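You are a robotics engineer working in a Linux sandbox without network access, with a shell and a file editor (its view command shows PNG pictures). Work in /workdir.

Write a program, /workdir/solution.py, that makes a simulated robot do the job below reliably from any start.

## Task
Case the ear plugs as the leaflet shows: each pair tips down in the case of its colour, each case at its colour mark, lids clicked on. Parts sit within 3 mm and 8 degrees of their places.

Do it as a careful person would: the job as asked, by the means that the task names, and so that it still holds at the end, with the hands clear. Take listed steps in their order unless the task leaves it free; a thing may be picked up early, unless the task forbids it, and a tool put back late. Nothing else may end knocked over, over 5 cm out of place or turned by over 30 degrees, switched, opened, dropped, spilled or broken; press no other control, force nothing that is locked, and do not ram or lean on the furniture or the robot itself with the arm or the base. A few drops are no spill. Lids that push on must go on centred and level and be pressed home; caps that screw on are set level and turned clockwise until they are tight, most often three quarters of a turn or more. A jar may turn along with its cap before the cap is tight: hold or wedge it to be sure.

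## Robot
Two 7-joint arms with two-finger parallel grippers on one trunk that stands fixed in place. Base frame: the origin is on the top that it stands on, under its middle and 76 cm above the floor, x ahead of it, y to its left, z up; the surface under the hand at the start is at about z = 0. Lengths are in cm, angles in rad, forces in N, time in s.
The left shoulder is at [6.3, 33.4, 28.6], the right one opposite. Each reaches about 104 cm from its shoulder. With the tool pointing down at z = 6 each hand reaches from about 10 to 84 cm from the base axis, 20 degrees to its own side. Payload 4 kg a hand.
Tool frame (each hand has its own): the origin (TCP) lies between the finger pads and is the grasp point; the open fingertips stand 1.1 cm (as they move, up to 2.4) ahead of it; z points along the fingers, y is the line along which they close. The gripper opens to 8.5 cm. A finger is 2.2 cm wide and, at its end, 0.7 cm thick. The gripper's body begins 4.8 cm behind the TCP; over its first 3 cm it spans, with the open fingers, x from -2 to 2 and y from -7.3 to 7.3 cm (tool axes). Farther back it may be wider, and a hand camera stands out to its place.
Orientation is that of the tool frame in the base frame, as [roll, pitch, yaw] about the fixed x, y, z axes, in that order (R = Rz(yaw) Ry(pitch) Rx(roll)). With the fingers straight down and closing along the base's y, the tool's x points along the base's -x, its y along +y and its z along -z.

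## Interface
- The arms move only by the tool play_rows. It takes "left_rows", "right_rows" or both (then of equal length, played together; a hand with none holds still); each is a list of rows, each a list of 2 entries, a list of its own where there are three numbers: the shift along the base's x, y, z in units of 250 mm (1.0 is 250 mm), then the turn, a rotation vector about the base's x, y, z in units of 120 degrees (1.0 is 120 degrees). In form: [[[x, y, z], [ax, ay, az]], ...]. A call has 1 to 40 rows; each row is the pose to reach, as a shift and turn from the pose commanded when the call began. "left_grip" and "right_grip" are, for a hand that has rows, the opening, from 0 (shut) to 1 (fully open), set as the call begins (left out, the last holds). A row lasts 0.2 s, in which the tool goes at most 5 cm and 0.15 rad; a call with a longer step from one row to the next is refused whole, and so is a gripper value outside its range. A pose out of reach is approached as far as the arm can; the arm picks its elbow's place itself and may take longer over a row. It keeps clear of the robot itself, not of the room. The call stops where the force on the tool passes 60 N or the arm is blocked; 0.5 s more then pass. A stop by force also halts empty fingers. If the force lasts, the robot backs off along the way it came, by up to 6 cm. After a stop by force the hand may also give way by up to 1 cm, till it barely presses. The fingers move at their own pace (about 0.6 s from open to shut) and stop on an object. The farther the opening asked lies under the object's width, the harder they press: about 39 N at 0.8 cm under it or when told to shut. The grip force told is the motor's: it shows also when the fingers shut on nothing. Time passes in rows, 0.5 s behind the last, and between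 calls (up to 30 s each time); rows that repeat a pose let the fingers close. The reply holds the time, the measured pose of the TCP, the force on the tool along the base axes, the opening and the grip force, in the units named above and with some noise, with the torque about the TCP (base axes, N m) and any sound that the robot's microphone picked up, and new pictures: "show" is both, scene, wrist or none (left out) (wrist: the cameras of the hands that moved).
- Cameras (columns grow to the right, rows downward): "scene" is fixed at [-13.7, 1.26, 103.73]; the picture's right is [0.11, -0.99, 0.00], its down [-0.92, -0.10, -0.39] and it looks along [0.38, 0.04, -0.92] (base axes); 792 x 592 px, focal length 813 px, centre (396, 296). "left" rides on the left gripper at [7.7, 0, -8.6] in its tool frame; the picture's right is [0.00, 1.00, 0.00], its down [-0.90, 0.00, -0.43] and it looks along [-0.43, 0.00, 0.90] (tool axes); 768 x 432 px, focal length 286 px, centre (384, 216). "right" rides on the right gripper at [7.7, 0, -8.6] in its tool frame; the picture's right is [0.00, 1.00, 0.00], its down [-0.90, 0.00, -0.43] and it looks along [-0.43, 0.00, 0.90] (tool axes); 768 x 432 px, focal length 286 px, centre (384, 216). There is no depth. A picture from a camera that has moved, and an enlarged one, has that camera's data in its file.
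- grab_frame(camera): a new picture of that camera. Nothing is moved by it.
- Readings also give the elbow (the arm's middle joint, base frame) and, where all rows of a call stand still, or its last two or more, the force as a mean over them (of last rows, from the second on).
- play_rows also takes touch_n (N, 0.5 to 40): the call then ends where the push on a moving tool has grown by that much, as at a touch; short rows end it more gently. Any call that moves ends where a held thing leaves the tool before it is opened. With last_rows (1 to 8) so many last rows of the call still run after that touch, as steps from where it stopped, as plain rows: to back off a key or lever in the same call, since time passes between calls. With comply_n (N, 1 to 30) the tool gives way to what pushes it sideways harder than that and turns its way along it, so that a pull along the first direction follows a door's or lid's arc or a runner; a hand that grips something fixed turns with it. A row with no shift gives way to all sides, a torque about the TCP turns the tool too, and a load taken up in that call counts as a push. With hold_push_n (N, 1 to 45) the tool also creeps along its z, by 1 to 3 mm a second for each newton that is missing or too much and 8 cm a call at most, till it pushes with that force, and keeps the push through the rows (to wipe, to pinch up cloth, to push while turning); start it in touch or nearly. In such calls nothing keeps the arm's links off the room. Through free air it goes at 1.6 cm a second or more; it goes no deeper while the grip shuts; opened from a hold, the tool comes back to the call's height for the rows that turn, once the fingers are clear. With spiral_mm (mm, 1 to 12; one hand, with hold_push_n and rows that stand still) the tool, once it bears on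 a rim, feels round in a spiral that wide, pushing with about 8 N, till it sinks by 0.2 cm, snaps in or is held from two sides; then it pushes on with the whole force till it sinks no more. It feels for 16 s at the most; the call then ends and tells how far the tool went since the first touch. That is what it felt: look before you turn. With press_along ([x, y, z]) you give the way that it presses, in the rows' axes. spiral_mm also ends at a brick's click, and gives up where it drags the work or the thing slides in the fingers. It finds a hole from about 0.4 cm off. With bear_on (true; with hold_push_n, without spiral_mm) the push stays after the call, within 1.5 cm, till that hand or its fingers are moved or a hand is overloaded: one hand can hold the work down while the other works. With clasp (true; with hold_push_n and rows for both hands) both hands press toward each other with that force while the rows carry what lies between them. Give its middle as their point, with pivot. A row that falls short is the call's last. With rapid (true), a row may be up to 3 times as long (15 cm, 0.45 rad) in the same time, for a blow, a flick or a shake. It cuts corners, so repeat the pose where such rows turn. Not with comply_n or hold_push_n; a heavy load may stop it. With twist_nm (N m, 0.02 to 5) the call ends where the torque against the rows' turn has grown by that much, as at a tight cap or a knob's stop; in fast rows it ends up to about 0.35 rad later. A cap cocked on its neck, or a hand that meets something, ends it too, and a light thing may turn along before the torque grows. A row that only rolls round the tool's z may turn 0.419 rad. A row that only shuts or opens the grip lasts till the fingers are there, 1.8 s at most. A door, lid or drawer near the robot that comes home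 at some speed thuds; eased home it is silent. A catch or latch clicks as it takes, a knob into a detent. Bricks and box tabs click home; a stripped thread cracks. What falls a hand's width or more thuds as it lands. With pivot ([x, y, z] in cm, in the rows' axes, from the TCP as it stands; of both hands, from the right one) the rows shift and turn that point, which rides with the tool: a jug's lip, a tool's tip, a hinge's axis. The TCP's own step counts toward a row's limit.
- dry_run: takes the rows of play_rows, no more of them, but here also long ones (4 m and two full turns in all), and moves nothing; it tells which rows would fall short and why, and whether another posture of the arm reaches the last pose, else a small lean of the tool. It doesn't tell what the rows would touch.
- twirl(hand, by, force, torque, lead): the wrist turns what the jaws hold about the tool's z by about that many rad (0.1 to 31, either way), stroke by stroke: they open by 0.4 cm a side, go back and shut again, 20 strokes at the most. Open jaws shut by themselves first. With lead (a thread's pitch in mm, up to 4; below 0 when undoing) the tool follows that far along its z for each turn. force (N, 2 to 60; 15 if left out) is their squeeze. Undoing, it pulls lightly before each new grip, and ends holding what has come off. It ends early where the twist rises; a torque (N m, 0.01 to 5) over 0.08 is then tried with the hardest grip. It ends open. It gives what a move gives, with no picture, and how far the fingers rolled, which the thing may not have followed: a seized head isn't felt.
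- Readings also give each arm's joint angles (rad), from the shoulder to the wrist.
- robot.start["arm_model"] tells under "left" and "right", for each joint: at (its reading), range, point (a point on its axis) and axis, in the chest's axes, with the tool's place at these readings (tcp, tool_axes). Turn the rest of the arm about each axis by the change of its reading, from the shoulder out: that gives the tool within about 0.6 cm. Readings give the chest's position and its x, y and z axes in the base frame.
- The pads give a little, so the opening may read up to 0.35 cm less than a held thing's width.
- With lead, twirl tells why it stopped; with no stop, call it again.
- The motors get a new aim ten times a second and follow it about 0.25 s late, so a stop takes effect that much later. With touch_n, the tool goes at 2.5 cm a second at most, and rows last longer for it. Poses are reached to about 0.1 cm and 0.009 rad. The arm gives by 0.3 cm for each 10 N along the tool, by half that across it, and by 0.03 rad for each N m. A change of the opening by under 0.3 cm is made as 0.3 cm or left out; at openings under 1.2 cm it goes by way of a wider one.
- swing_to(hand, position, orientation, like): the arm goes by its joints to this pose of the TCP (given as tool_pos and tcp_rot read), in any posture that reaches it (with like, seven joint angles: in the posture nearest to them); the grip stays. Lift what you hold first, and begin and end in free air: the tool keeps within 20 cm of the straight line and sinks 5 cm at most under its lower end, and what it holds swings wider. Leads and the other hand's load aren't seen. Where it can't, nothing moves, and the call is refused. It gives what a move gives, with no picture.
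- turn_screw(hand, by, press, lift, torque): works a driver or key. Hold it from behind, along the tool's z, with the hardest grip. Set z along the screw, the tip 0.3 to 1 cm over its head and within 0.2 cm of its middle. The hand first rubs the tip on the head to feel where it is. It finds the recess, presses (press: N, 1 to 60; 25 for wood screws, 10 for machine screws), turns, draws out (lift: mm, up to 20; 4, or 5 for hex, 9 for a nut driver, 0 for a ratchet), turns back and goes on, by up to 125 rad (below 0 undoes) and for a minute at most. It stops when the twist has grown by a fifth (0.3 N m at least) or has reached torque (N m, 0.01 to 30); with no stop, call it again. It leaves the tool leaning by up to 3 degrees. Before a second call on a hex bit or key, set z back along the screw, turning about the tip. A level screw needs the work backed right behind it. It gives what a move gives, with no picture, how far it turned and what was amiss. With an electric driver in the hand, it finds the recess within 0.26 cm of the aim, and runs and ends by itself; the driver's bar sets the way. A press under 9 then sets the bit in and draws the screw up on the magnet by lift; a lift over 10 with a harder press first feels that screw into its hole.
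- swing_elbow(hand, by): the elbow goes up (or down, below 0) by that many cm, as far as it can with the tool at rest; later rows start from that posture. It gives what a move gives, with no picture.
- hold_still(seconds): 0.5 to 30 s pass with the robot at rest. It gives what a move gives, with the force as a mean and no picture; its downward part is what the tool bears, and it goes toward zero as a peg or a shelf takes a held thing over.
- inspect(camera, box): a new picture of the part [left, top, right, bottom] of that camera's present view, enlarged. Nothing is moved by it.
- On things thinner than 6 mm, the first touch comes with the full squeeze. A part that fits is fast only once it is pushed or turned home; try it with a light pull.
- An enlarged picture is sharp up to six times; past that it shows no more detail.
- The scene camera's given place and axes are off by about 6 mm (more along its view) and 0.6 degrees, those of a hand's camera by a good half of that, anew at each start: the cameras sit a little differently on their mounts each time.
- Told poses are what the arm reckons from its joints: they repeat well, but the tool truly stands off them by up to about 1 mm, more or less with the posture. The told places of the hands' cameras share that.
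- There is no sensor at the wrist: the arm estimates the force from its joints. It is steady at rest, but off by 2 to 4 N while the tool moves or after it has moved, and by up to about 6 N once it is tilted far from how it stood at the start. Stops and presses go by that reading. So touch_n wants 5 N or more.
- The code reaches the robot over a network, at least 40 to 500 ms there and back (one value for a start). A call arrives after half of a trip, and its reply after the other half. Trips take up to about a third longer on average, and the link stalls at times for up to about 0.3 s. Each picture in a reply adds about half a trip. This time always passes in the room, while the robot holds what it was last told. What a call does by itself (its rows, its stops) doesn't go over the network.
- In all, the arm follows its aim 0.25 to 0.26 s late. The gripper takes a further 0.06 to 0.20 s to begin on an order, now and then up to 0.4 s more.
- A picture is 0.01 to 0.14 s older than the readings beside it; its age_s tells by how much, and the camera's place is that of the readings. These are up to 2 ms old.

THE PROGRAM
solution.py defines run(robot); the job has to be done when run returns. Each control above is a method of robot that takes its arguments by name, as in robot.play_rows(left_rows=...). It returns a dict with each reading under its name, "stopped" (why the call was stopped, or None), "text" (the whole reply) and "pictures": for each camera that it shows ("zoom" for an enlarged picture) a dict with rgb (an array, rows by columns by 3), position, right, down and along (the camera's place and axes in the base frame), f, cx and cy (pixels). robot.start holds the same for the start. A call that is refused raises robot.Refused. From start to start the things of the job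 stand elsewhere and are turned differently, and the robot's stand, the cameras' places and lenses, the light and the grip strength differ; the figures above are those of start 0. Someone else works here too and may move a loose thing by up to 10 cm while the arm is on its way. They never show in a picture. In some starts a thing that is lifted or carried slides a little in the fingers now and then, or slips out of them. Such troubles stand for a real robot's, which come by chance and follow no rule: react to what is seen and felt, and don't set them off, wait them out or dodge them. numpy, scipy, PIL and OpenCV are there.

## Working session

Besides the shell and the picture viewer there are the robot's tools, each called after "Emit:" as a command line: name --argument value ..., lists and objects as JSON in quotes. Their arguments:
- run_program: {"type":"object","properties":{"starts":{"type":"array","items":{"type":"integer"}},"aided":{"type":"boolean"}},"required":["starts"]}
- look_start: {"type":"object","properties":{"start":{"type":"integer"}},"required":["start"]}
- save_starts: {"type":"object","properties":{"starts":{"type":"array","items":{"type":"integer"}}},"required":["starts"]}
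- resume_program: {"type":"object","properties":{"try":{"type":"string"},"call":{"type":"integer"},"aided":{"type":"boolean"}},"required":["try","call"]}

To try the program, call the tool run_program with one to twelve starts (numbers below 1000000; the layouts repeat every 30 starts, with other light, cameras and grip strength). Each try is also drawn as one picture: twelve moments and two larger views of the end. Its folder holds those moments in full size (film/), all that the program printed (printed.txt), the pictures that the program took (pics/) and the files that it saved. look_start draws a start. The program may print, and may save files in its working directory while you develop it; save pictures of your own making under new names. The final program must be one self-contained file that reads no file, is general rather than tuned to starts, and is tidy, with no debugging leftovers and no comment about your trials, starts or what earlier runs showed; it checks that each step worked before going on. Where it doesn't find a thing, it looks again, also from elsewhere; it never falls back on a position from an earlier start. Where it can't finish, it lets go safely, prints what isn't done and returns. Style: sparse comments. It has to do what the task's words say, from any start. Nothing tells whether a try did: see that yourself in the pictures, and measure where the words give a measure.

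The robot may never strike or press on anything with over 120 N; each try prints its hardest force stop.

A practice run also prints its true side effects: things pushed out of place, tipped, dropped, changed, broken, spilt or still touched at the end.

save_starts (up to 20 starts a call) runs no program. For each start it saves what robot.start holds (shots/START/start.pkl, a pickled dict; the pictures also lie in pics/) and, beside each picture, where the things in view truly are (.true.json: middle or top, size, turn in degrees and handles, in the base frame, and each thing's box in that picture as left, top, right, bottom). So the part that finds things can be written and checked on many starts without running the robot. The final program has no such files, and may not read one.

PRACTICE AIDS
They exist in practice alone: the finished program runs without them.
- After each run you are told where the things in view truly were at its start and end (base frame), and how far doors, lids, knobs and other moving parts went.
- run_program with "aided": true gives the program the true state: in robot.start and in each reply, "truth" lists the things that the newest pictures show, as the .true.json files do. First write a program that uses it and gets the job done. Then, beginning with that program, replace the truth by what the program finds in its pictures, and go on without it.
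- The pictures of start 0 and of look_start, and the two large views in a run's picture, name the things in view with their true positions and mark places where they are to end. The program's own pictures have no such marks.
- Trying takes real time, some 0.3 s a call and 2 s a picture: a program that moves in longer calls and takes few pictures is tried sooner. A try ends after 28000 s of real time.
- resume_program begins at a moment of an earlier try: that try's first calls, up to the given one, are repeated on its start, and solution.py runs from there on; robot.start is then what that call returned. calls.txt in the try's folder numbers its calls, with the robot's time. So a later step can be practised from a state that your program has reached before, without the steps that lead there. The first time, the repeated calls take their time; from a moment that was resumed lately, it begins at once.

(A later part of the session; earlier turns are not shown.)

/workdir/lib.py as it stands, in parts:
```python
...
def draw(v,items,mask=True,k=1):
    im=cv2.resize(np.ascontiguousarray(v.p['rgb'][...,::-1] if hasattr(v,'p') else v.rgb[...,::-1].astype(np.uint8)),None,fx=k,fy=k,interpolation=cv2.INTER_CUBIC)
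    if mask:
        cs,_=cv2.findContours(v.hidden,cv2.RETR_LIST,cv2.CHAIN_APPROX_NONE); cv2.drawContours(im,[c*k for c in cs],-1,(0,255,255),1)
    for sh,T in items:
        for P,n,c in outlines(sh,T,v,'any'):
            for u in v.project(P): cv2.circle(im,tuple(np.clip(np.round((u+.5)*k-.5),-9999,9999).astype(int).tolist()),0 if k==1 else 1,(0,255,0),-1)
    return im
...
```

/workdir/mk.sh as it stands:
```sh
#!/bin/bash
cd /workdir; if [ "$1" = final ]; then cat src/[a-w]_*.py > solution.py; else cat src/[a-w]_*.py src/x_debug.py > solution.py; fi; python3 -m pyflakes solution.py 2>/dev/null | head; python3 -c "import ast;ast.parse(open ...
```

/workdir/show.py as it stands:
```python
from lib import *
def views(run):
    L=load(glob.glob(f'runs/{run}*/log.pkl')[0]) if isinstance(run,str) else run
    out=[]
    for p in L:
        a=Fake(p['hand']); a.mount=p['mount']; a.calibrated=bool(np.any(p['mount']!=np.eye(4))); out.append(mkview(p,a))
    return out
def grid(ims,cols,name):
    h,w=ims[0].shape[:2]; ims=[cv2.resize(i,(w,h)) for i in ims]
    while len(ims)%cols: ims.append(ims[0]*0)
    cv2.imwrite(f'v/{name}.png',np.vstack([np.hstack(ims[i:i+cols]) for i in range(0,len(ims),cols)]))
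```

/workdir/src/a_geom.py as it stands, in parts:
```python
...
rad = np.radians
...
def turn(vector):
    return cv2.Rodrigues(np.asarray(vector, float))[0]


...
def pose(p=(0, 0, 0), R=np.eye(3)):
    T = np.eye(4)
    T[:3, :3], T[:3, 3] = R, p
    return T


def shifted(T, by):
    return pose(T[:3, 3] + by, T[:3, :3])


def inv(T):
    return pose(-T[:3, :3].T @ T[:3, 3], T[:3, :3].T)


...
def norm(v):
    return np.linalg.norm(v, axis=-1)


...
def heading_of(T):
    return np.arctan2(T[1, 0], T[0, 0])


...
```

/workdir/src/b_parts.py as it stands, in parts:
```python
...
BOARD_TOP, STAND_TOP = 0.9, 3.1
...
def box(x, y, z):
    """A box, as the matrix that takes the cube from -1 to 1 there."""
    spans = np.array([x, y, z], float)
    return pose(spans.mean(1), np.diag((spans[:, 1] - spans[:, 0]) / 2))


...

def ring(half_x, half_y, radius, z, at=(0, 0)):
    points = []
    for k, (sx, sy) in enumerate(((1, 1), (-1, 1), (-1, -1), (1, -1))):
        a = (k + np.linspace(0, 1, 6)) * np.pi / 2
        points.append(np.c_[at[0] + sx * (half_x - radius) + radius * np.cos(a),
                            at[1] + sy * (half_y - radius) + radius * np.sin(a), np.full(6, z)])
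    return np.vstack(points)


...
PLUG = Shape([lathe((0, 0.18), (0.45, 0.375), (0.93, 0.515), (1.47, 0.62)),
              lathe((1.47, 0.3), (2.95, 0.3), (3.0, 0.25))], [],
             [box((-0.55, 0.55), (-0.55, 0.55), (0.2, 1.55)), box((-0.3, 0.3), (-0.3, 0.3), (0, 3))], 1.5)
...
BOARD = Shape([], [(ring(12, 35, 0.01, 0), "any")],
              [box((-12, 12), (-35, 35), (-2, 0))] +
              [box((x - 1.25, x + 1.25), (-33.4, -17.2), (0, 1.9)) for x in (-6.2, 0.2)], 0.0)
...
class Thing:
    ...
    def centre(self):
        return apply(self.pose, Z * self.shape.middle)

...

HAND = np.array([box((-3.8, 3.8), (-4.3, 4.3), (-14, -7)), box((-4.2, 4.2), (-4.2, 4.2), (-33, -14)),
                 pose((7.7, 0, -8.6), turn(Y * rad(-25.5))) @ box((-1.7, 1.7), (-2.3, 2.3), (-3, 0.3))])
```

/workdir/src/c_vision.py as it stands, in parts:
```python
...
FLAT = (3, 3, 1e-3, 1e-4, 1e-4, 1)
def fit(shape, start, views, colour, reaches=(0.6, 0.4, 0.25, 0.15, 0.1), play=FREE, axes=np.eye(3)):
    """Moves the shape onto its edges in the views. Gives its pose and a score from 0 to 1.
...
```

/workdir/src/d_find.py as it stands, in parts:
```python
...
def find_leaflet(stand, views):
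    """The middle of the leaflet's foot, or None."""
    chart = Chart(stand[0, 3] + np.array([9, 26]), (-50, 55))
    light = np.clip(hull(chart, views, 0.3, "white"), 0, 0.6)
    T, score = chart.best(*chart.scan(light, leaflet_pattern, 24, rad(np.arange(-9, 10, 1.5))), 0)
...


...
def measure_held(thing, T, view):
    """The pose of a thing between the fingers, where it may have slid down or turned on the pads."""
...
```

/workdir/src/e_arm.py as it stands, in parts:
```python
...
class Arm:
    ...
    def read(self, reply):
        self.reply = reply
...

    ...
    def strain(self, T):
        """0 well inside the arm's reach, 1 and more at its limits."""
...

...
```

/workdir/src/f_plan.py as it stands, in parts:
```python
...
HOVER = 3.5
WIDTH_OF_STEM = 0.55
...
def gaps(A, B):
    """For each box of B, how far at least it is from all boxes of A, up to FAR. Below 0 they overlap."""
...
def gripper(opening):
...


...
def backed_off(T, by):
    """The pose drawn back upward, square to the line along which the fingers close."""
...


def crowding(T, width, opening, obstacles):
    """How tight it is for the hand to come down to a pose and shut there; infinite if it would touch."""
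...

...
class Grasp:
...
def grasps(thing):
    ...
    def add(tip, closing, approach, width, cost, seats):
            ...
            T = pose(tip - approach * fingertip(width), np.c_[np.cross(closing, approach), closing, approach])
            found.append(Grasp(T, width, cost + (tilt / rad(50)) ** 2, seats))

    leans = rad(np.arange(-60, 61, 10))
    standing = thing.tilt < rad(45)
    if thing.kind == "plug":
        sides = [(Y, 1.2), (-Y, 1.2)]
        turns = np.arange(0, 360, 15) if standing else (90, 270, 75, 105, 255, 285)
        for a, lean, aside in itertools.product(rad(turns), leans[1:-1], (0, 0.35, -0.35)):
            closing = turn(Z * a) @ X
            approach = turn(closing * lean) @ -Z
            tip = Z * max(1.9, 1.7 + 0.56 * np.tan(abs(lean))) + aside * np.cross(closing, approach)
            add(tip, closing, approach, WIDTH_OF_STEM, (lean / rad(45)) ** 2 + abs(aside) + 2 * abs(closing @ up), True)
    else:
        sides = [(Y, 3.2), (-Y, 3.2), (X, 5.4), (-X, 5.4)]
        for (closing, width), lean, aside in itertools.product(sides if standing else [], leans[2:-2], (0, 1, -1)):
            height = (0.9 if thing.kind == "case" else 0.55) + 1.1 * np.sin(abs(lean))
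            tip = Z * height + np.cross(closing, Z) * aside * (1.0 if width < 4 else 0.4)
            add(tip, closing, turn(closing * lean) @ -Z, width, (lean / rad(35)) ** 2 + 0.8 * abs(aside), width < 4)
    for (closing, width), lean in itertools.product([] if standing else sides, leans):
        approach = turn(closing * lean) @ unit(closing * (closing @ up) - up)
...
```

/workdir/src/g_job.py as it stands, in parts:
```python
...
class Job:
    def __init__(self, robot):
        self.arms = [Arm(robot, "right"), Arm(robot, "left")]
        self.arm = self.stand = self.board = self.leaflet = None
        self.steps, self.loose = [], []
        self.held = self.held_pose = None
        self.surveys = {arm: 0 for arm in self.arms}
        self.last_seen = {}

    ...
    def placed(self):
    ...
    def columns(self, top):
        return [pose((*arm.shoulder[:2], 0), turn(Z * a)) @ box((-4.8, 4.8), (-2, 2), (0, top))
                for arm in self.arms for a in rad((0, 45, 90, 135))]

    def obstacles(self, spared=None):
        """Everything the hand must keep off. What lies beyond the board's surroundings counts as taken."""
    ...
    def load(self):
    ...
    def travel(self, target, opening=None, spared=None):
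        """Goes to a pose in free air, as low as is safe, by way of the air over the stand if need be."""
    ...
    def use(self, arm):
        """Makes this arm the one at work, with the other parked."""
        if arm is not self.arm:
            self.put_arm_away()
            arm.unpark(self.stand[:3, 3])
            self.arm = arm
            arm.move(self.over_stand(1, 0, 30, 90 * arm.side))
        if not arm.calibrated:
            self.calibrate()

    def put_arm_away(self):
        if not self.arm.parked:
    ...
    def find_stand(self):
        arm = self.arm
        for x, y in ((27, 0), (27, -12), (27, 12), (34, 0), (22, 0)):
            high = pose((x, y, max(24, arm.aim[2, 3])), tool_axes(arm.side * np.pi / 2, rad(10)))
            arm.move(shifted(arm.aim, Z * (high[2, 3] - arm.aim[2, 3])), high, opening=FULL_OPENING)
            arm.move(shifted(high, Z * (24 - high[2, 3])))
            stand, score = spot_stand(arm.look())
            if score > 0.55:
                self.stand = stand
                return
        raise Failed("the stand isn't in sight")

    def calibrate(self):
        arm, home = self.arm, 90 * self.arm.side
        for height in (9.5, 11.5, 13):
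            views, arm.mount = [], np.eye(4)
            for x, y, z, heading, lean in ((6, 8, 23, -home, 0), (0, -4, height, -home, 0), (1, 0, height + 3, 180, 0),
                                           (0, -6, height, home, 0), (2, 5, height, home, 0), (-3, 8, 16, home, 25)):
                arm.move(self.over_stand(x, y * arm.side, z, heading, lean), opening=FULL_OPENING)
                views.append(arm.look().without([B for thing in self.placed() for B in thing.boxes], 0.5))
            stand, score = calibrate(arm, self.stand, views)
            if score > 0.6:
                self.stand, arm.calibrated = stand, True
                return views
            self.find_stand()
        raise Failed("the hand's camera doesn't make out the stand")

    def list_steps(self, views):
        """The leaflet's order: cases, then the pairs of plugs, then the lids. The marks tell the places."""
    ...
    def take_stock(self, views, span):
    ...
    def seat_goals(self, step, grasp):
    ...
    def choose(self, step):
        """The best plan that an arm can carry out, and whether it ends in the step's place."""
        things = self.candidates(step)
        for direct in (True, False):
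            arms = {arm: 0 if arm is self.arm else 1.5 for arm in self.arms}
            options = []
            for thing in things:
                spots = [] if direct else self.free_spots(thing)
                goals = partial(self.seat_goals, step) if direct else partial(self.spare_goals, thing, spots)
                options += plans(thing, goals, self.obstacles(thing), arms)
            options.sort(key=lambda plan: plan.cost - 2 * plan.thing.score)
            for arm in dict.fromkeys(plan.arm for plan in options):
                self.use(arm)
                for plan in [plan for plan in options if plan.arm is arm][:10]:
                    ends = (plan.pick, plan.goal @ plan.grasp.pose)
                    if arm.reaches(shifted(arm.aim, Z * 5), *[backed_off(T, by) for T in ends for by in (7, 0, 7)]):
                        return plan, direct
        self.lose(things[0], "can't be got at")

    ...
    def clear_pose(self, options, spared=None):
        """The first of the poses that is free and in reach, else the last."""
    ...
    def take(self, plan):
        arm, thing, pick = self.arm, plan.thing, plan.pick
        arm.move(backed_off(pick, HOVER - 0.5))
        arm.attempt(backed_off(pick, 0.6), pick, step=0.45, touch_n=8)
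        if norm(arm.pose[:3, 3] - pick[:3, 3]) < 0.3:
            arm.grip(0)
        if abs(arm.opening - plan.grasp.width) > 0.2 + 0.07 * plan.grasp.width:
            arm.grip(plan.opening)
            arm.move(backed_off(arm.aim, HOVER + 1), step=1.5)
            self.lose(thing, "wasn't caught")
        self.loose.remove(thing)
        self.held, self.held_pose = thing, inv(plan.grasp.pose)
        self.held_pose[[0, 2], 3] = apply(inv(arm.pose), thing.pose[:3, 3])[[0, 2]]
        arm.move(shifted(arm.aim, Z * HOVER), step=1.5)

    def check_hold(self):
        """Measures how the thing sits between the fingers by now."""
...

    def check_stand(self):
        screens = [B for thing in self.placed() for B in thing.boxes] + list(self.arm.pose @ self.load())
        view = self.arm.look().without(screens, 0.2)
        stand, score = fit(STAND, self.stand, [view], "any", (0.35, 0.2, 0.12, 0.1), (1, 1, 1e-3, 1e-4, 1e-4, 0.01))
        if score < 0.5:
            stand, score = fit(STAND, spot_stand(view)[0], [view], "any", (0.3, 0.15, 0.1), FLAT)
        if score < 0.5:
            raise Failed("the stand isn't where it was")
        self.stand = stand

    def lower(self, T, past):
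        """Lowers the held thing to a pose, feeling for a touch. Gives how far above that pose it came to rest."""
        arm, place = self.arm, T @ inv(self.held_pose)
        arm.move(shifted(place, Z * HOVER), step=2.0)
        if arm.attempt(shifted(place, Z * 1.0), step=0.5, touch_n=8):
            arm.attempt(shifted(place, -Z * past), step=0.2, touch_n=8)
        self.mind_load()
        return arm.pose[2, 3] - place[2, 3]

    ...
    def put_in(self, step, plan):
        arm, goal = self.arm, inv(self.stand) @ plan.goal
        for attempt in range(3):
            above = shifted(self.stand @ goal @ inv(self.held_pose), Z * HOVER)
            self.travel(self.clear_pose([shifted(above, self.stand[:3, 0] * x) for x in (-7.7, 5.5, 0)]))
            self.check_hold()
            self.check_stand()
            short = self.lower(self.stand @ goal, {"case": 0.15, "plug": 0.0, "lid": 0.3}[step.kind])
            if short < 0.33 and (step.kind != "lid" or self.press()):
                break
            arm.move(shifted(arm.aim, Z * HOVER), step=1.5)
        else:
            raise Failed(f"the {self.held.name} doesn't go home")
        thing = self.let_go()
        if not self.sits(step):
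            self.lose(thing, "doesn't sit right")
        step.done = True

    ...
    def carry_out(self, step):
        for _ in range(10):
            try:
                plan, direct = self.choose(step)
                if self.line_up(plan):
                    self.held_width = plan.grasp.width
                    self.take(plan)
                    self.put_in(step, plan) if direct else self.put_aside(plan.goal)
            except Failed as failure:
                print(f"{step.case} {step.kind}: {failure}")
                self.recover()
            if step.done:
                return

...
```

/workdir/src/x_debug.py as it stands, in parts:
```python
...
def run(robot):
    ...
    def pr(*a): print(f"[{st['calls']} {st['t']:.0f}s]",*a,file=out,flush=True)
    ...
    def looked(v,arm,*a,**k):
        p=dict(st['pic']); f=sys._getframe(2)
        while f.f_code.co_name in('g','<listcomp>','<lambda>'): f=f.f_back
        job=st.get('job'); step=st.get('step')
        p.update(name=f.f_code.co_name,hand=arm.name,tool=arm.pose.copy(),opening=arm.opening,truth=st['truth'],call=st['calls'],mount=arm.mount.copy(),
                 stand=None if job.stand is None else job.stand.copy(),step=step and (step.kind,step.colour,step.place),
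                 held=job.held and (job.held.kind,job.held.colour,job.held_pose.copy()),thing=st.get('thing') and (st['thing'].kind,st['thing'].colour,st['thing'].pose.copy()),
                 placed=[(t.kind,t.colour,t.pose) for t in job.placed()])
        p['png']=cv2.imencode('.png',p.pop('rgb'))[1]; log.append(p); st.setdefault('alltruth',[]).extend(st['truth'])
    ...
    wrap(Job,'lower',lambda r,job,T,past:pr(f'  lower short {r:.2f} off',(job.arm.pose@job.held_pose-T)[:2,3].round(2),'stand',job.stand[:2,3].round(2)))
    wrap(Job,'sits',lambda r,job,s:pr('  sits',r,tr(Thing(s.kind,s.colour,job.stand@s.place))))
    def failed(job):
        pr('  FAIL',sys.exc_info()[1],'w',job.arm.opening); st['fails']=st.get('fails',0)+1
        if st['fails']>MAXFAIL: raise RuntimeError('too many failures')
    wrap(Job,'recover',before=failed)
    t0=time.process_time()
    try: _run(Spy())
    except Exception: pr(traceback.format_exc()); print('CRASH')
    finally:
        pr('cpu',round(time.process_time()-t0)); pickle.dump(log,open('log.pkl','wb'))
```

```bash
cd /workdir; cat $(ls -d runs/* | tail -1)/out.txt | sed 's/; the commanded pose now lies.*//; s/the force on the tool changed by as much as was asked/touch/' | cut -c1-220 | head -150
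```

```text
[17 33s] cal right [ 2.932e+01 -2.000e-02  3.100e+00] 0.9 [-0.32 -0.03 -0.02] [0.006 0.006 0.   ]
[36 45s] stock rc0.84 tc0.80 pc0.86 wc0.75 cl0.87 cl0.78 leaflet [17.1 13.9]
[36 45s] == red case
[54 88s] cal left [2.938e+01 2.000e-02 3.100e+00] 0.94 [-0.08  0.21 -0.42] [-0.003  0.003  0.002]
[55 88s]   plan left direct cost 5.1 open 4.7 at [19.1 29.6  1.7] head -146>-270 lean 32>40
[61 97s]   seen red case [19.08 29.63  1.71] tilt 12 sc 0.94 | err [ 0.08  0.03 -0.09] ttilt 12 dyaw 0.2
[69 111s]   held red case [22.85  9.31  7.06] tilt 0 sc 0.93 | err [ 0.05  0.01 -0.04] ttilt 0 dyaw 0.0 moved [0.03 0.   0.01] w 3.2
[70 111s]   FAIL the stand isn't where it was w 3.2
[73 114s]   held red case [25.45 26.99  5.52] tilt 0 sc 0.93 | err [ 0.05 -0.01 -0.08] ttilt 0 dyaw 0.0 moved [ 0.02  0.   -0.01] w 3.2
[76 119s]   lower short -0.06 off [0.   0.06] stand [2.938e+01 2.000e-02]
[80 124s]   plan left direct cost 1.9 open 4.7 at [25.5 27.1  2. ] head -270>-270 lean 20>20
[86 128s]   seen red case [25.53 27.09  1.99] tilt 0 sc 0.89 | err [ 0.03 -0.01 -0.11] ttilt 0 dyaw 0.4
[94 137s]   held red case [22.87  9.32  7.1 ] tilt 0 sc 0.91 | err [ 0.07  0.02 -0.1 ] ttilt 0 dyaw 0.2 moved [0.05 0.   0.03] w 3.2
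[98 142s]   lower short -0.13 off [0.02 0.03] stand [29.3 -0. ]
[101 145s]   sits True red case [30.5   9.3   3.55] tilt 0 sc 0.00 | err [-0.   -0.    0.05] ttilt 0 dyaw 0.0
[101 145s] == teal case
[102 145s]   plan left direct cost 1.0 open 4.7 at [30.8 19.5  2.1] head -322>-270 lean 11>10
[108 151s]   seen teal case [30.88 19.48  2.05] tilt 0 sc 0.87 | err [ 0.08 -0.02 -0.05] ttilt 0 dyaw -0.1
[116 161s]   held teal case [22.84  3.09  6.95] tilt 0 sc 0.83 | err [ 0.04 -0.01 -0.05] ttilt 0 dyaw -0.0 moved [ 0.06 -0.   -0.13] w 3.2
[120 167s]   lower short -0.13 off [0.   0.01] stand [29.35 -0.  ]
[123 169s]   sits True teal case [30.55  3.1   3.55] tilt 0 sc 0.00 | err [ 0.05 -0.    0.05] ttilt 0 dyaw 0.0
[123 169s] == purple case
[124 169s]   plan left direct cost 0.9 open 4.7 at [34.5 26.9  2.1] head -301>-270 lean 1>0
[130 174s]   seen purple case [34.57 26.89  2.07] tilt 0 sc 0.89 | err [ 0.07 -0.01 -0.03] ttilt 0 dyaw 0.1
[138 185s]   held purple case [22.88 -3.09  7.  ] tilt 0 sc 0.85 | err [ 0.08  0.01 -0.  ] ttilt 0 dyaw -0.1 moved [ 0.06 -0.   -0.06] w 3.2
[142 190s]   lower short -0.11 off [0.02 0.01] stand [2.936e+01 2.000e-02]
[145 193s]   sits True purple case [30.56 -3.08  3.55] tilt 0 sc 0.00 | err [0.06 0.02 0.05] ttilt 0 dyaw -0.1
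[145 193s] == white case
[146 193s]   plan left direct cost 1.3 open 4.7 at [21.5 18.4  2. ] head -226>-270 lean 19>20
[152 199s]   seen white case [21.57 18.39  2.02] tilt 0 sc 0.83 | err [ 0.07 -0.01 -0.08] ttilt 0 dyaw 0.3
[160 209s]   held white case [22.82 -9.25  7.04] tilt 0 sc 0.86 | err [ 0.02 -0.05 -0.06] ttilt 0 dyaw -0.1 moved [ 0.02  0.   -0.  ] w 3.2
[164 215s]   lower short -0.06 off [-0.01 -0.1 ] stand [29.33  0.1 ]
[167 217s]   sits True white case [30.5  -9.2   3.55] tilt 0 sc 0.00 | err [0.1  0.1  0.05] ttilt 0 dyaw -0.2
[167 217s] == red plug
[186 230s] stock rp0.86 rp0.85 tp0.95 tp0.94 pp0.99 pp0.93 wp0.76 wp0.50 cl0.89 cl0.88 cl0.87 cl0.78 leaflet [17.1 13.8]
[186 230s]   FAIL the red plug can't be got at w 8.48
[186 230s] Traceback (most recent call last):
  File "solution.py", line 1235, in carry_out
    plan, direct = self.choose(step)
                   ~~~~~~~~~~~^^^^^^
  File "solution.py", line 1299, in g
    r=f(*a,**k)
  File "solution.py", line 1093, in choose
    self.lose(things[0], "can't be got at")
    ~~~~~~~~~^^^^^^^^^^^^^^^^^^^^^^^^^^^^^^
  File "solution.py", line 1036, in lose
    raise Failed(f"the {thing.name} {why}")
<run_path>.Failed: the red plug can't be got at

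During handling of the above exception, another exception occurred:

Traceback (most recent call last):
  File "solution.py", line 1337, in run
    try: _run(Spy())
         ~~~~^^^^^^^
  File "solution.py", line 1261, in run
    job.work()
    ~~~~~~~~^^
  File "solution.py", line 1299, in g
    r=f(*a,**k)
  File "solution.py", line 1254, in work
    self.carry_out(step)
    ~~~~~~~~~~~~~~^^^^^^
  File "solution.py", line 1299, in g
    r=f(*a,**k)
  File "solution.py", line 1242, in carry_out
    self.recover()
    ~~~~~~~~~~~~^^
  File "solution.py", line 1298, in g
    if before: before(*a,**k)
               ~~~~~~^^^^^^^^
  File "solution.py", line 1334, in failed
    if st['fails']>MAXFAIL: raise RuntimeError('too many failures')
                            ^^^^^^^^^^^^^^^^^^^^^^^^^^^^^^^^^^^^^^^
RuntimeError: too many failures

[186 230s] cpu 17
```

```bash
cd /workdir && python3 - <<'E'
s=open('src/x_debug.py').read()
s=s.replace("placed=[(t.kind,t.colour,t.pose) for t in job.placed()])","placed=[(t.kind,t.colour,t.pose) for t in job.placed()],loose=[(t.kind,t.colour,t.pose.copy(),t.score) for t in job.loose],board=job.board,leaflet=job.leaflet)")
s=s.replace("except Exception: pr(traceback.format_exc()); print('CRASH')","except Exception as e: pr(traceback.format_exc()[-900:] if 'too many' not in str(e) else 'ABORT'); print('CRASH')")
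open('src/x_debug.py','w').write(s)
E
cat > t6.py <<'E'
from show import *
import collections
V=views('015')
print({t['name'] for v in V for t in v.p['truth']})
class R0: pass
r=R0(); r.start=pickle.load(open('shots/0/start.pkl','rb')); j=Job(r)
j.stand=V[-1].p['stand']; j.list_steps(V[1:7])
for s in j.steps[:4]: s.done=True
vs=V[-6:]
j.board=fit(BOARD, j.stand @ pose((3.2, 0, BOARD_TOP - STAND_TOP)), vs, "any", (1, 0.6, 0.3), FLAT)[0]; j.leaflet=find_leaflet(j.stand,vs)
j.take_stock(vs,np.array([-52,12]))
print(j.board[:3,3],heading_of(j.board))
for t in j.loose: print(t.name,t.centre.round(2),round(np.degrees(t.tilt)),round(t.score,2))
def why(j,th,st):
    ob=j.obstacles(th); c=collections.Counter()
    for g in grasps(th):
        pick=th.pose@g.pose; o=j.seat_goals(st,g)
        if not o: c['nogoal']+=1; continue
        if min(a.strain(pick) for a in j.arms)>=1: c['strain']+=1; continue
        if crowding(pick,g.width,g.width+.8,ob)==np.inf:
            r=gaps(pick@gripper(g.width+.8),ob); c['pick%d'%np.argmin(r)]+=1; continue
        ok=[goal for goal,e in o if crowding(goal@g.pose,g.width,g.width+1,ob)<np.inf]
        if not ok:
            c['place']+=1; continue
        if not any(max(a.strain(pick),a.strain(goal@g.pose))<1 for a in j.arms for goal in ok): c['strain2']+=1; continue
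        c['ok']+=1
    print(th.centre.round(1),round(np.degrees(th.tilt)),dict(c))
for t in j.loose[:2]: why(j,t,j.steps[4])
pickle.dump((j.stand,j.board,j.leaflet,[(t.kind,t.colour,t.pose,t.score) for t in j.loose]),open('st.pkl','wb'))
E
python3 t6.py
```

```text
{'sample case lid', 'sample case', 'sample ear plug'}
[32.57374689  0.03917489  0.9006303 ] 0.00021095470918793913
red plug [ 26.41 -27.42   2.46] 3 0.86
red plug [ 32.81 -19.04   2.47] 1 0.86
teal plug [ 36.31 -31.62   2.3 ] 1 0.95
teal plug [ 22.81 -20.32   2.25] 2 0.94
purple plug [ 29.39 -25.94   2.24] 1 0.99
purple plug [ 19.39 -29.16   1.32] 1 0.93
white plug [ 46.23 -43.51   0.42] 78 0.48
clear lid [ 44.5  -15.83   2.1 ] 1 0.89
clear lid [40.45 -4.41  2.05] 5 0.88
clear lid [47.6  -4.87  1.82] 20 0.48
clear lid [47.56 -0.71  1.88] 22 0.46
[ 26.4 -27.4   2.5] 3 {'pick15': 573, 'strain': 124, 'pick1': 12, 'pick2': 18, 'pick4': 30, 'pick3': 2, 'pick41': 3, 'pick9': 12, 'pick13': 18}
[ 32.8 -19.    2.5] 1 {'pick16': 712, 'strain': 22, 'pick1': 24, 'pick2': 6, 'pick9': 12, 'pick38': 2, 'pick39': 4, 'pick3': 6, 'pick17': 3, 'pick21': 1}
```

```bash
cd /workdir && cat > dbg.py <<'E'
from show import *
import collections
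class R0: pass
def blank():
    r=R0(); r.start=pickle.load(open('shots/0/start.pkl','rb')); return Job(r)
def state(V,k):
    j=blank(); p=V[k].p; j.stand=p['stand']; j.list_steps(V[1:7]); j.board=p.get('board'); j.leaflet=p.get('leaflet')
    for s in j.steps: s.done=any(s.kind==a and norm((j.stand@s.place-T)[:3,3])<.5 for a,b,T in p['placed'])
    j.loose=[Thing(*t) for t in p.get('loose',[])]; return j
def why(j,th,goals,arms=None):
    ob=j.obstacles(th); c=collections.Counter(); arms=arms or j.arms
    for g in grasps(th):
        pick=th.pose@g.pose; o=goals(g)
        if not o: c['nogoal']+=1; continue
        if min(max(a.strain(pick),a.strain(backed_off(pick,7))) for a in arms)>=1: c['strain']+=1; continue
        if crowding(pick,g.width,g.width+.8,ob)==np.inf:
            B=np.concatenate([backed_off(pick,b)@gripper(g.width+.8) for b in(0,1.5,3.5,7)]); r=gaps(B,ob); k=np.argmin(r)
            c['pick%d/%d'%(k,np.argmin(gaps(ob[k],B))%15)]+=1; continue
        ok=[goal for goal,e in o if crowding(goal@g.pose,g.width,g.width+1,ob)<np.inf]
        if not ok:
            c['place']+=1; continue
        if not any(max(a.strain(pick),a.strain(goal@g.pose))<1 for a in arms for goal in ok): c['strain2']+=1; continue
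        c['ok']+=1
    print(th.name,th.centre.round(1),round(np.degrees(th.tilt)),dict(c.most_common()))
E
cat > t6.py <<'E'
from dbg import *
V=views('015'); j=state(V,12); vs=V[7:13]
j.board=fit(BOARD, j.stand @ pose((3.2, 0, BOARD_TOP - STAND_TOP)), vs, "any", (1, 0.6, 0.3), FLAT)[0]; j.leaflet=find_leaflet(j.stand,vs)
j.take_stock(vs,np.array([-12,52])); print(j.board[:3,3])
th=j.loose[0]; print(th.pose.round(2))
for a in j.arms: why(j,th,partial(j.seat_goals,j.steps[0]),[a])
E
python3 t6.py
```

```text
[3.25290684e+01 4.41826416e-03 9.00523466e-01]
[[ 0.77 -0.59 -0.24 19.35]
 [ 0.61  0.79  0.04 29.52]
 [ 0.17 -0.17  0.97  0.58]
 [ 0.    0.    0.    1.  ]]
red case [19.1 29.6  1.7] 14 {'nogoal': 54, 'strain': 18, 'pick7/13': 12, 'pick8/13': 10, 'pick5/13': 8, 'pick7/12': 4, 'pick8/10': 1, 'pick8/11': 1}
red case [19.1 29.6  1.7] 14 {'nogoal': 54, 'strain': 52, 'ok': 2}
```

```bash
cd /workdir && cat shots/*/pics/*.true.json | grep -o '"name": "[^"]*"' | sort | uniq -c; python3 - <<'E'
s=open('src/g_job.py').read()
a=s.index("    def check_stand(self):"); b=s.index("    def lower(self")
s=s[:a]+s[b:]
s=s.replace("""        arm, goal = self.arm, inv(self.stand) @ plan.goal
        for attempt in range(3):
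            above = shifted(self.stand @ goal @ inv(self.held_pose), Z * HOVER)
            self.travel(self.clear_pose([shifted(above, self.stand[:3, 0] * x) for x in (-7.7, 5.5, 0)]))
            self.check_hold()
            self.check_stand()
            short = self.lower(self.stand @ goal, {""","""        arm = self.arm
        for attempt in range(3):
            above = shifted(plan.goal @ inv(self.held_pose), Z * HOVER)
            self.travel(self.clear_pose([shifted(above, self.stand[:3, 0] * x) for x in (-7.7, 5.5, 0)]))
            self.check_hold()
            short = self.lower(plan.goal, {""")
s=s.replace("""        self.held = self.held_pose = None
        self.surveys""","""        self.held = self.held_pose = self.held_width = None
        self.stands = {}
        self.surveys""")
s=s.replace("""        if not arm.calibrated:
            self.calibrate()
""","""        if not arm.calibrated:
            self.calibrate()
        self.stand = self.stands[arm]
""")
s=s.replace("self.stand, arm.calibrated = stand, True\n","self.stand = self.stands[arm] = stand\n                arm.calibrated = True\n")
s=s.replace("""            options.sort(key=lambda plan: plan.cost - 2 * plan.thing.score)
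""","""            options.sort(key=lambda plan: plan.cost - 2 * plan.thing.score)
            stand = self.stand
""").replace("""                        return plan, direct
""","""                        plan.goal = self.stand @ inv(stand) @ plan.goal
                        return plan, direct
""")
s=s.replace("""                    self.held_width = plan.grasp.width
""","").replace("self.held, self.held_pose = thing, inv(plan.grasp.pose)","self.held, self.held_pose, self.held_width = thing, inv(plan.grasp.pose), plan.grasp.width")
s=s.replace("""        return [pose((*arm.shoulder[:2], 0), turn(Z * a)) @ box((-4.8, 4.8), (-2, 2), (0, top))
                for arm in self.arms for a in rad((0, 45, 90, 135))]""","""        return [pose((*arm.shoulder[:2], 0)) @ B for arm in self.arms for B in drum(4.8, (0, top))]""")
open('src/g_job.py','w').write(s)
s=open('src/b_parts.py').read()
s=s.replace("""def ring(""","""def drum(radius, z):
    \"\"\"Boxes that together make an eight-sided column.\"\"\"
    return [pose(R=turn(Z * a)) @ box((-radius, radius), (-0.41 * radius, 0.41 * radius), z) for a in rad((0, 45, 90, 135))]


def ring(""",1)
s=s.replace("box((-4.2, 4.2), (-4.2, 4.2), (-33, -14)),","*drum(4.2, (-33, -14)),")
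open('src/b_parts.py','w').write(s)
s=open('src/f_plan.py').read()
s=s.replace("""        for a, lean, aside in itertools.product(rad(turns), leans[1:-1], (0, 0.35, -0.35)):""","""        for a, lean, aside, higher in itertools.product(rad(turns), leans[1:-1], (0, 0.35, -0.35), (0, 0.25)):""")
s=s.replace("""            tip = Z * max(1.9, 1.7 + 0.56 * np.tan(abs(lean))) + aside * np.cross(closing, approach)
            add(tip, closing, approach, WIDTH_OF_STEM, (lean / rad(45)) ** 2 + abs(aside) + 2 * abs(closing @ up), True)""","""            tip = Z * (max(1.9, 1.7 + 0.56 * np.tan(abs(lean))) + higher) + aside * np.cross(closing, approach)
            cost = (lean / rad(45)) ** 2 + abs(aside) + 4 * higher + 2 * abs(closing @ up)
            add(tip, closing, approach, WIDTH_OF_STEM, cost, True)""")
open('src/f_plan.py','w').write(s)
E
sed -i 's/%15)/%18)/' dbg.py; python3 t6.py | tail -2; sed -i 's/^MAXFAIL=.*/MAXFAIL=2/' src/x_debug.py; ./mk.sh
cat > o.sh <<'E'
#!/bin/bash
# o.sh RUN [from-pattern]
cat runs/$1*/out.txt | sed 's/; the commanded pose now lies.*//; s/the force on the tool changed by as much as was asked/touch/; s/play_rows//' | cut -c1-${W:-200} | sed -n "/${2:-.}/,\$p"
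E
chmod +x o.sh
```

```text
    360 "name": "sample case lid"
    354 "name": "sample case"
    714 "name": "sample ear plug"
      3 "name": "sample stand"
      9 "name": "sampler leaflet"
red case [19.1 29.6  1.7] 14 {'nogoal': 54, 'strain': 18, 'pick8/15': 8, 'pick7/12': 8, 'pick8/14': 6, 'pick8/16': 6, 'pick5/12': 3, 'pick7/17': 2, 'ok': 1, 'pick8/10': 1, 'pick8/11': 1}
red case [19.1 29.6  1.7] 14 {'nogoal': 54, 'strain': 52, 'ok': 2}
1338 solution.py
```

Emit:
run_program --starts '[0]' --aided true

```text
start 0: the program ran to its end; ended at 815 s after 570 calls; force stops 0; side effects: none; picture: runs/016_start0/film.png
truly, at the start (base frame, cm): sample case middle [19.0, 29.6, 1.8], turned -142.0 degrees; sample ear plug middle [26.3, -27.4, 2.6], turned -90.0 degrees; sample ear plug middle [32.7, -19.0, 2.6], turned -90.0 degrees; sample case middle [30.8, 19.5, 2.1], turned 38.0 degrees; sample ear plug middle [22.7, -20.3, 2.4], turned -78.0 degrees; sample ear plug middle [36.2, -31.6, 2.4], turned 18.0 degrees; sample case middle [34.5, 26.9, 2.1], turned -121.0 degrees; sample ear plug middle [19.3, -29.1, 1.5], turned 32.0 degrees; sample ear plug middle [29.3, -25.9, 2.4], turned -53.0 degrees; sample case middle [21.5, 18.4, 2.1], turned 134.0 degrees; sample ear plug middle [21.5, -25.0, 2.4], turned -26.0 degrees; sample ear plug middle [32.7, -27.4, 2.6], turned -90.0 degrees; sample case lid middle [40.3, 13.2, 2.1], turned -86.0 degrees; sample case lid middle [39.3, 6.5, 2.1], turned 19.0 degrees; sample case lid middle [40.3, -4.4, 2.1], turned -87.0 degrees; sample case lid middle [44.4, -15.8, 2.1], turned -146.0 degrees
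truly, at the end (base frame, cm): sample case middle [30.5, 9.2, 3.5], turned 90.0 degrees; sample ear plug middle [30.5, 8.1, 4.4], turned -60.0 degrees; sample ear plug middle [30.5, 10.4, 4.4], turned -90.0 degrees; sample case middle [30.5, 3.1, 3.5], turned 90.0 degrees; sample ear plug middle [30.5, 4.3, 4.4], turned -155.0 degrees; sample ear plug middle [30.4, 2.0, 4.4], turned 107.0 degrees; sample case middle [30.5, -3.2, 3.5], turned -90.0 degrees; sample ear plug middle [30.5, -2.0, 4.4], turned 35.0 degrees; sample ear plug middle [30.5, -4.3, 4.4], turned 43.0 degrees; sample case middle [30.5, -9.4, 3.5], turned 90.0 degrees; sample ear plug middle [30.5, -10.5, 4.4], turned -22.0 degrees; sample ear plug middle [30.5, -8.2, 4.4], turned -93.0 degrees; sample case lid middle [30.5, 3.1, 5.3], turned -90.0 degrees; sample case lid middle [30.5, -3.2, 5.3], turned 90.0 degrees; sample case lid middle [30.5, -9.4, 5.3], turned -90.0 degrees; sample case lid middle [30.5, 9.2, 5.3], turned -90.0 degrees
white plug: the white plug isn't where it was
white plug: no white plug is in sight
All done.
```

```bash
cd /workdir; ./o.sh 016 | grep -E "plan|FAIL|\. " | head -8; ./o.sh 016 "== red plug" | head -120
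```

```text
[37 45s]     . dry_run [None] ['right hand would fall short: row 3, 5 (row 3: the arm would meet the other arm; short by 2.2 cm and 0.192 rad; another posture of the arm reaches the last pose)']
[38 45s]     . dry_run [None] ['right hand would fall short: row 3, 5 (row 3: the arm would meet the other arm; short by 2.2 cm and 0.192 rad; another posture of the arm reaches the last pose)']
[57 89s]   plan left direct cost 5.1 open 4.7 at [19.  29.5  1.7] head -145>-270 lean 32>40
[71 112s]   held red case [22.95  9.29  7.06] tilt 0 sc 0.92 | err [ 0.15 -0.11 -0.04] ttilt 0 dyaw 0.4 moved [ 0.11  0.   -0.  ] w 3.2
[78 120s]   plan left direct cost 1.0 open 4.7 at [30.8 19.5  2.1] head -322>-270 lean 11>10
[92 136s]   held teal case [22.91  3.09  6.96] tilt 0 sc 0.83 | err [ 0.11 -0.01 -0.04] ttilt 0 dyaw -0.0 moved [ 0.05 -0.   -0.05] w 3.2
[99 144s]   plan left direct cost 0.9 open 4.7 at [34.5 26.9  2.1] head -301>-270 lean 1>0
[105 149s]   seen purple case [34.59 26.89  2.  ] tilt 0 sc 0.85 | err [ 0.09 -0.01 -0.1 ] ttilt 0 dyaw 0.0
[140 191s] == red plug
[159 204s] stock rp0.88 rp0.87 tp0.95 tp0.78 pp0.95 pp0.94 wp0.90 wp0.53 cl0.88 cl0.86 cl0.81 cl0.71 leaflet [17.1 13.9]
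[160 204s]   plan left direct cost 2.1 open 2.0 at [ 32.8 -19.    2.5] head -270>-270 lean 1>0
[166 223s]   seen red plug [ 32.78 -19.04   2.53] tilt 0 sc 0.91 | err [ 0.08 -0.04 -0.07] ttilt 0 dyaw 0.0
[174 233s]   held red plug [22.9  10.43  8.07] tilt 0 sc 0.64 | err [-0.   -0.07 -0.13] ttilt 1 dyaw 0.0 moved [ 0.01 -0.   -0.07] w 0.51
[177 239s]   lower short -0.06 off [-0.04  0.06] stand [ 2.938e+01 -2.000e-02]
[180 241s]   sits True red plug [30.58 10.43  4.4 ] tilt 0 sc 0.00 | err [ 0.08 -0.07 -0.  ] ttilt 0 dyaw 0.0
[180 241s] == red plug
[181 241s]   plan left direct cost 2.2 open 2.0 at [ 26.4 -27.4   2.4] head -300>-270 lean 2>0
[187 252s]   seen red plug [ 26.37 -27.41   2.41] tilt 0 sc 0.89 | err [ 0.07 -0.01 -0.19] ttilt 0 dyaw 0.0
[195 262s]   held red plug [22.9   8.17  8.01] tilt 0 sc 0.60 | err [ 0.   -0.03 -0.29] ttilt 0 dyaw 0.0 moved [ 0.02 -0.   -0.1 ] w 0.51
[198 268s]   lower short -0.04 off [-0.02  0.04] stand [ 2.938e+01 -2.000e-02]
[201 270s]   sits True red plug [30.58  8.13  4.4 ] tilt 0 sc 0.00 | err [ 0.08 -0.07 -0.  ] ttilt 0 dyaw 0.0
[201 270s] == teal plug
[202 270s]   plan left direct cost 0.9 open 2.0 at [ 22.8 -20.3   2.3] head -195>-270 lean 1>0
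[208 298s]   seen teal plug [ 22.83 -20.31   2.34] tilt 0 sc 0.97 | err [ 0.13 -0.01 -0.06] ttilt 0 dyaw 0.0
[216 308s]   held teal plug [22.87  4.32  8.14] tilt 0 sc 0.36 | err [ 0.07 -0.08 -0.06] ttilt 1 dyaw 0.0 moved [0.01 0.   0.03] w 0.51
[219 314s]   lower short -0.04 off [0.01 0.05] stand [ 2.938e+01 -2.000e-02]
[222 316s]   sits True teal plug [30.58  4.23  4.4 ] tilt 0 sc 0.00 | err [ 0.08 -0.07 -0.  ] ttilt 0 dyaw 0.0
[222 316s] == teal plug
[223 316s]   plan left direct cost 1.5 open 2.0 at [ 36.3 -31.6   2.2] head -360>-270 lean 10>10
[229 337s]   seen teal plug [ 36.24 -31.61   2.32] tilt 0 sc 0.95 | err [ 0.04 -0.01 -0.08] ttilt 0 dyaw 0.0
[237 348s]   held teal plug [22.9   1.96  7.91] tilt 7 sc 0.79 | err [ 0.1  -0.04 -0.39] ttilt 0 dyaw 0.0 moved [ 0.05  0.16 -0.26] w 0.51
[240 354s]   lower short -0.05 off [0.   0.04] stand [ 2.938e+01 -2.000e-02]
[243 356s]   sits True teal plug [30.58  1.93  4.4 ] tilt 0 sc 0.00 | err [ 0.08 -0.07  0.  ] ttilt 0 dyaw 0.0
[243 356s] == purple plug
[244 356s]   plan left direct cost 0.8 open 2.0 at [ 19.4 -29.1   1.3] head -270>-270 lean 1>0
[250 371s]   seen purple plug [ 19.4  -29.11   1.34] tilt 2 sc 0.98 | err [ 0.1  -0.01 -0.16] ttilt 0 dyaw 0.0
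[258 381s]   held purple plug [22.86 -1.91  8.01] tilt 0 sc 0.55 | err [ 0.06 -0.01 -0.29] ttilt 2 dyaw 0.0 moved [ 0.02 -0.   -0.1 ] w 0.51
[261 386s]   lower short -0.05 off [-0.02  0.06] stand [ 2.938e+01 -2.000e-02]
[264 389s]   sits True purple plug [30.58 -1.97  4.4 ] tilt 0 sc 0.00 | err [0.08 0.03 0.  ] ttilt 0 dyaw 0.0
[264 389s] == purple plug
[265 389s]   plan left direct cost 1.2 open 2.0 at [ 29.4 -25.9   2.2] head -360>-270 lean 1>0
[271 401s]   seen purple plug [ 29.36 -25.93   2.24] tilt 1 sc 0.98 | err [ 0.06 -0.03 -0.16] ttilt 0 dyaw 0.0
[279 412s]   held purple plug [22.87 -4.2   7.92] tilt 0 sc 0.53 | err [ 0.07  0.   -0.28] ttilt 2 dyaw 0.0 moved [ 0.03  0.   -0.12] w 0.51
[282 417s]   lower short -0.08 off [-0.02  0.07] stand [ 2.938e+01 -2.000e-02]
[285 420s]   sits True purple plug [30.58 -4.27  4.4 ] tilt 0 sc 0.00 | err [0.08 0.03 0.  ] ttilt 0 dyaw 0.0
[285 420s] == white plug
[286 420s]   plan left direct cost 2.0 open 2.0 at [ 32.8 -27.4   2.5] head -270>-270 lean 1>0
[292 431s]   seen white plug [ 32.8  -27.47   2.62] tilt 0 sc 0.90 | err [ 0.1  -0.07  0.02] ttilt 0 dyaw 0.0
[300 441s]   held white plug [22.89 -8.19  7.74] tilt 8 sc 0.77 | err [ 0.09 -0.09 -0.36] ttilt 1 dyaw 0.0 moved [ 0.01  0.17 -0.37] w 0.51
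[303 446s]   lower short -0.03 off [0.04 0.06] stand [ 2.938e+01 -2.000e-02]
[306 448s]   sits True white plug [30.58 -8.17  4.4 ] tilt 0 sc 0.00 | err [ 0.08 -0.07  0.  ] ttilt 0 dyaw 0.0
[306 448s] == white plug
[313 469s]   plan right ASIDE cost 2.7 open 2.7 at [ 45.9 -43.5   0.5] head -196>-180 lean 0>0
[319 476s]   seen white plug [ 46.05 -43.65   0.78] tilt 41 sc 0.36 | err [ 24.55 -18.65  -1.62] ttilt 0 dyaw 0.0
[319 476s]   FAIL the white plug isn't where it was w 2.69
[344 512s] stock cl0.91 cl0.89 cl0.81 cl0.71 leaflet [17.1 13.9]
[369 547s] stock cl0.89 cl0.80 cl0.91 cl0.89 leaflet [17.1 13.9]
[393 580s] stock cl0.99 cl0.89 cl0.80 leaflet [17.1 13.9]
[418 615s] stock cl0.90 cl0.86 cl0.99 leaflet [17.1 13.9]
[418 615s]   FAIL no white plug is in sight w 8.51
[443 650s] stock wp0.81 cl0.96 cl0.85 cl0.90 cl0.86 leaflet [17.1 13.9]
[444 650s]   plan left direct cost 1.0 open 2.0 at [ 21.6 -25.    2.3] head -270>-270 lean 2>0
[450 663s]   seen white plug [ 21.6  -25.03   2.3 ] tilt 3 sc 0.97 | err [ 0.1  -0.03 -0.1 ] ttilt 0 dyaw 0.0
[458 672s]   held white plug [ 22.87 -10.46   7.81] tilt 10 sc 0.57 | err [ 0.07 -0.06 -0.39] ttilt 2 dyaw 0.0 moved [ 0.01  0.23 -0.26] w 0.51
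[461 677s]   lower short -0.04 off [0.01 0.07] stand [ 2.938e+01 -2.000e-02]
[464 680s]   sits True white plug [ 30.58 -10.47   4.41] tilt 0 sc 0.00 | err [ 0.08 -0.07  0.01] ttilt 0 dyaw 0.0
[464 680s] == red lid
[465 680s]   plan left direct cost 1.3 open 4.7 at [ 44.5 -15.8   2.1] head -326>-270 lean 0>0
[471 686s]   seen clear lid [ 44.47 -15.82   2.09] tilt 0 sc 0.94 | err [ 0.07 -0.02 -0.01] ttilt 0 dyaw -0.1
[479 697s]   held clear lid [22.95  9.38  8.82] tilt 0 sc 0.98 | err [ 0.05 -0.02  0.02] ttilt 0 dyaw -0.1 moved [ 0.05 -0.    0.  ] w 3.2
[482 703s]     .  [[-1.2, 1.7, 2.7]] ["stopped in row 7 (left hand): touch
[482 703s]   lower short 0.33 off [0.05 0.  ] stand [ 2.938e+01 -2.000e-02]
[483 705s]     .  [[-1.1, 1.3, 1.0]] ["stopped in row 7 (left hand): touch
[485 708s]     .  [[-0.7, 0.4, 3.2]] ['heard: snap', "stopped in row 11 (left hand): touch
[489 712s]   sits True clear lid [30.58  9.28  5.35] tilt 0 sc 0.00 | err [ 0.08 -0.02  0.05] ttilt 0 dyaw -0.0
[489 712s] == teal lid
[490 712s]   plan left direct cost 1.3 open 4.7 at [40.4 13.2  2.1] head -266>-270 lean 3>0
[496 717s]   seen clear lid [40.42 13.2   2.08] tilt 0 sc 0.99 | err [ 0.12  0.   -0.02] ttilt 0 dyaw -0.1
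[504 727s]   held clear lid [22.91  3.05  8.86] tilt 0 sc 0.97 | err [ 0.11 -0.05  0.06] ttilt 0 dyaw 0.4 moved [0.07 0.   0.07] w 3.2
[507 732s]     .  [[0.9, 1.7, 2.4]] ["stopped in row 7 (left hand): touch
[507 732s]   lower short 0.29 off [0. 0.] stand [ 2.938e+01 -2.000e-02]
[508 735s]     .  [[0.3, 1.8, 3.5]] ['heard: snap', "stopped in row 9 (left hand): touch
[512 738s]   sits True clear lid [30.58  3.08  5.35] tilt 0 sc 0.00 | err [ 0.08 -0.02  0.05] ttilt 0 dyaw -0.0
[512 738s] == purple lid
[513 738s]   plan left direct cost 1.5 open 4.7 at [39.4  6.5  2.1] head -341>-270 lean 9>10
[519 745s]   seen clear lid [39.37  6.48  2.15] tilt 0 sc 1.00 | err [ 0.07 -0.02  0.05] ttilt 0 dyaw -0.0
[527 756s]   held clear lid [22.87 -3.04  8.68] tilt 0 sc 0.76 | err [ 0.07  0.06 -0.02] ttilt 0 dyaw -0.4 moved [ 0.02 -0.   -0.13] w 3.2
[530 762s]     .  [[-0.7, 2.9, 2.4]] ["stopped in row 8 (left hand): touch
[530 762s]   lower short -0.03 off [-0.01  0.01] stand [ 2.938e+01 -2.000e-02]
[531 764s]     .  [[-1.0, 3.2, 3.6]] ['heard: snap', "stopped in row 8 (left hand): touch
[535 767s]   sits True clear lid [30.58 -3.12  5.35] tilt 0 sc 0.00 | err [0.08 0.08 0.05] ttilt 0 dyaw -0.0
[535 767s] == white lid
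[536 767s]   plan left direct cost 1.5 open 4.7 at [40.5 -4.4  2.1] head -268>-270 lean 5>0
[542 772s]   seen clear lid [40.42 -4.41  2.12] tilt 0 sc 0.99 | err [ 0.12 -0.01  0.02] ttilt 0 dyaw -0.0
[550 782s]   held clear lid [22.93 -9.36  8.83] tilt 0 sc 0.96 | err [0.13 0.04 0.03] ttilt 0 dyaw 0.2 moved [0.06 0.   0.01] w 3.2
[553 788s]     .  [[0.5, 2.2, 1.8]] ["stopped in row 7 (left hand): touch
[553 788s]   lower short 0.36 off [-0.03 -0.02] stand [ 2.938e+01 -2.000e-02]
[558 791s]   held clear lid [22.91 -9.33  8.83] tilt 0 sc 0.97 | err [ 0.11 -0.03  0.03] ttilt 0 dyaw -0.2 moved [ 0. -0. -0.] w 3.2
[561 797s]     .  [[-0.3, 0.8, 2.7]] ["stopped in row 8 (left hand): touch
[561 797s]   lower short 0.07 off [ 0.05 -0.02] stand [ 2.938e+01 -2.000e-02]
[562 799s]     .  [[-0.4, 1.2, 3.2]] ['heard: snap', "stopped in row 9 (left hand): touch
[566 803s]   sits True clear lid [30.58 -9.32  5.36] tilt 0 sc 0.00 | err [0.08 0.08 0.06] ttilt 0 dyaw -0.0
[570 815s] cpu 108
```

```bash
cd /workdir && grep -l "sample stand" shots/*/pics/*.true.json; grep -h -o '{[^{]*"sample stand"[^}]*}' $(grep -l "sample stand" shots/*/pics/*.true.json) | head -3;  cat > t6.py <<'E'
from dbg import *
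V=views('016')
ims=[]
for v in V:
    p=v.p
    if p['name']=='check_hold' and p['held'][0]=='plug':
        th=Thing(*p['held'][:2],None); T=p['tool']@p['held'][2]; r=measure_held(th,T,v)
        ims.append(draw(v,[(PLUG,r)])[:,184:584])
grid(ims,4,'a')
ims=[draw(v,[],False)[:,134:634] for v in V if v.p['name']=='sits' and v.p['step'][0]=='plug']
grid(ims,3,'b')
E
python3 t6.py
```

```text
shots/4/pics/000_left.true.json
shots/4/pics/000_right.true.json
shots/4/pics/000_scene.true.json
{"name": "sample stand", "centre": [24.3, -5.0, 2.0], "size": [26.2, 8.4, 2.2], "yaw": -90.0, "tilt": 0, "foot_top_z": [0.9, 3.1], "box": [0, 0, 154, 13]}
{"name": "sample stand", "centre": [24.3, -5.0, 2.0], "size": [26.2, 8.4, 2.2], "yaw": -90.0, "tilt": 0, "foot_top_z": [0.9, 3.1], "box": [208, 0, 445, 67]}
{"name": "sample stand", "centre": [24.3, -5.0, 2.0], "size": [26.2, 8.4, 2.2], "yaw": -90.0, "tilt": 0, "foot_top_z": [0.9, 3.1], "box": [394, 214, 562, 345]}
```

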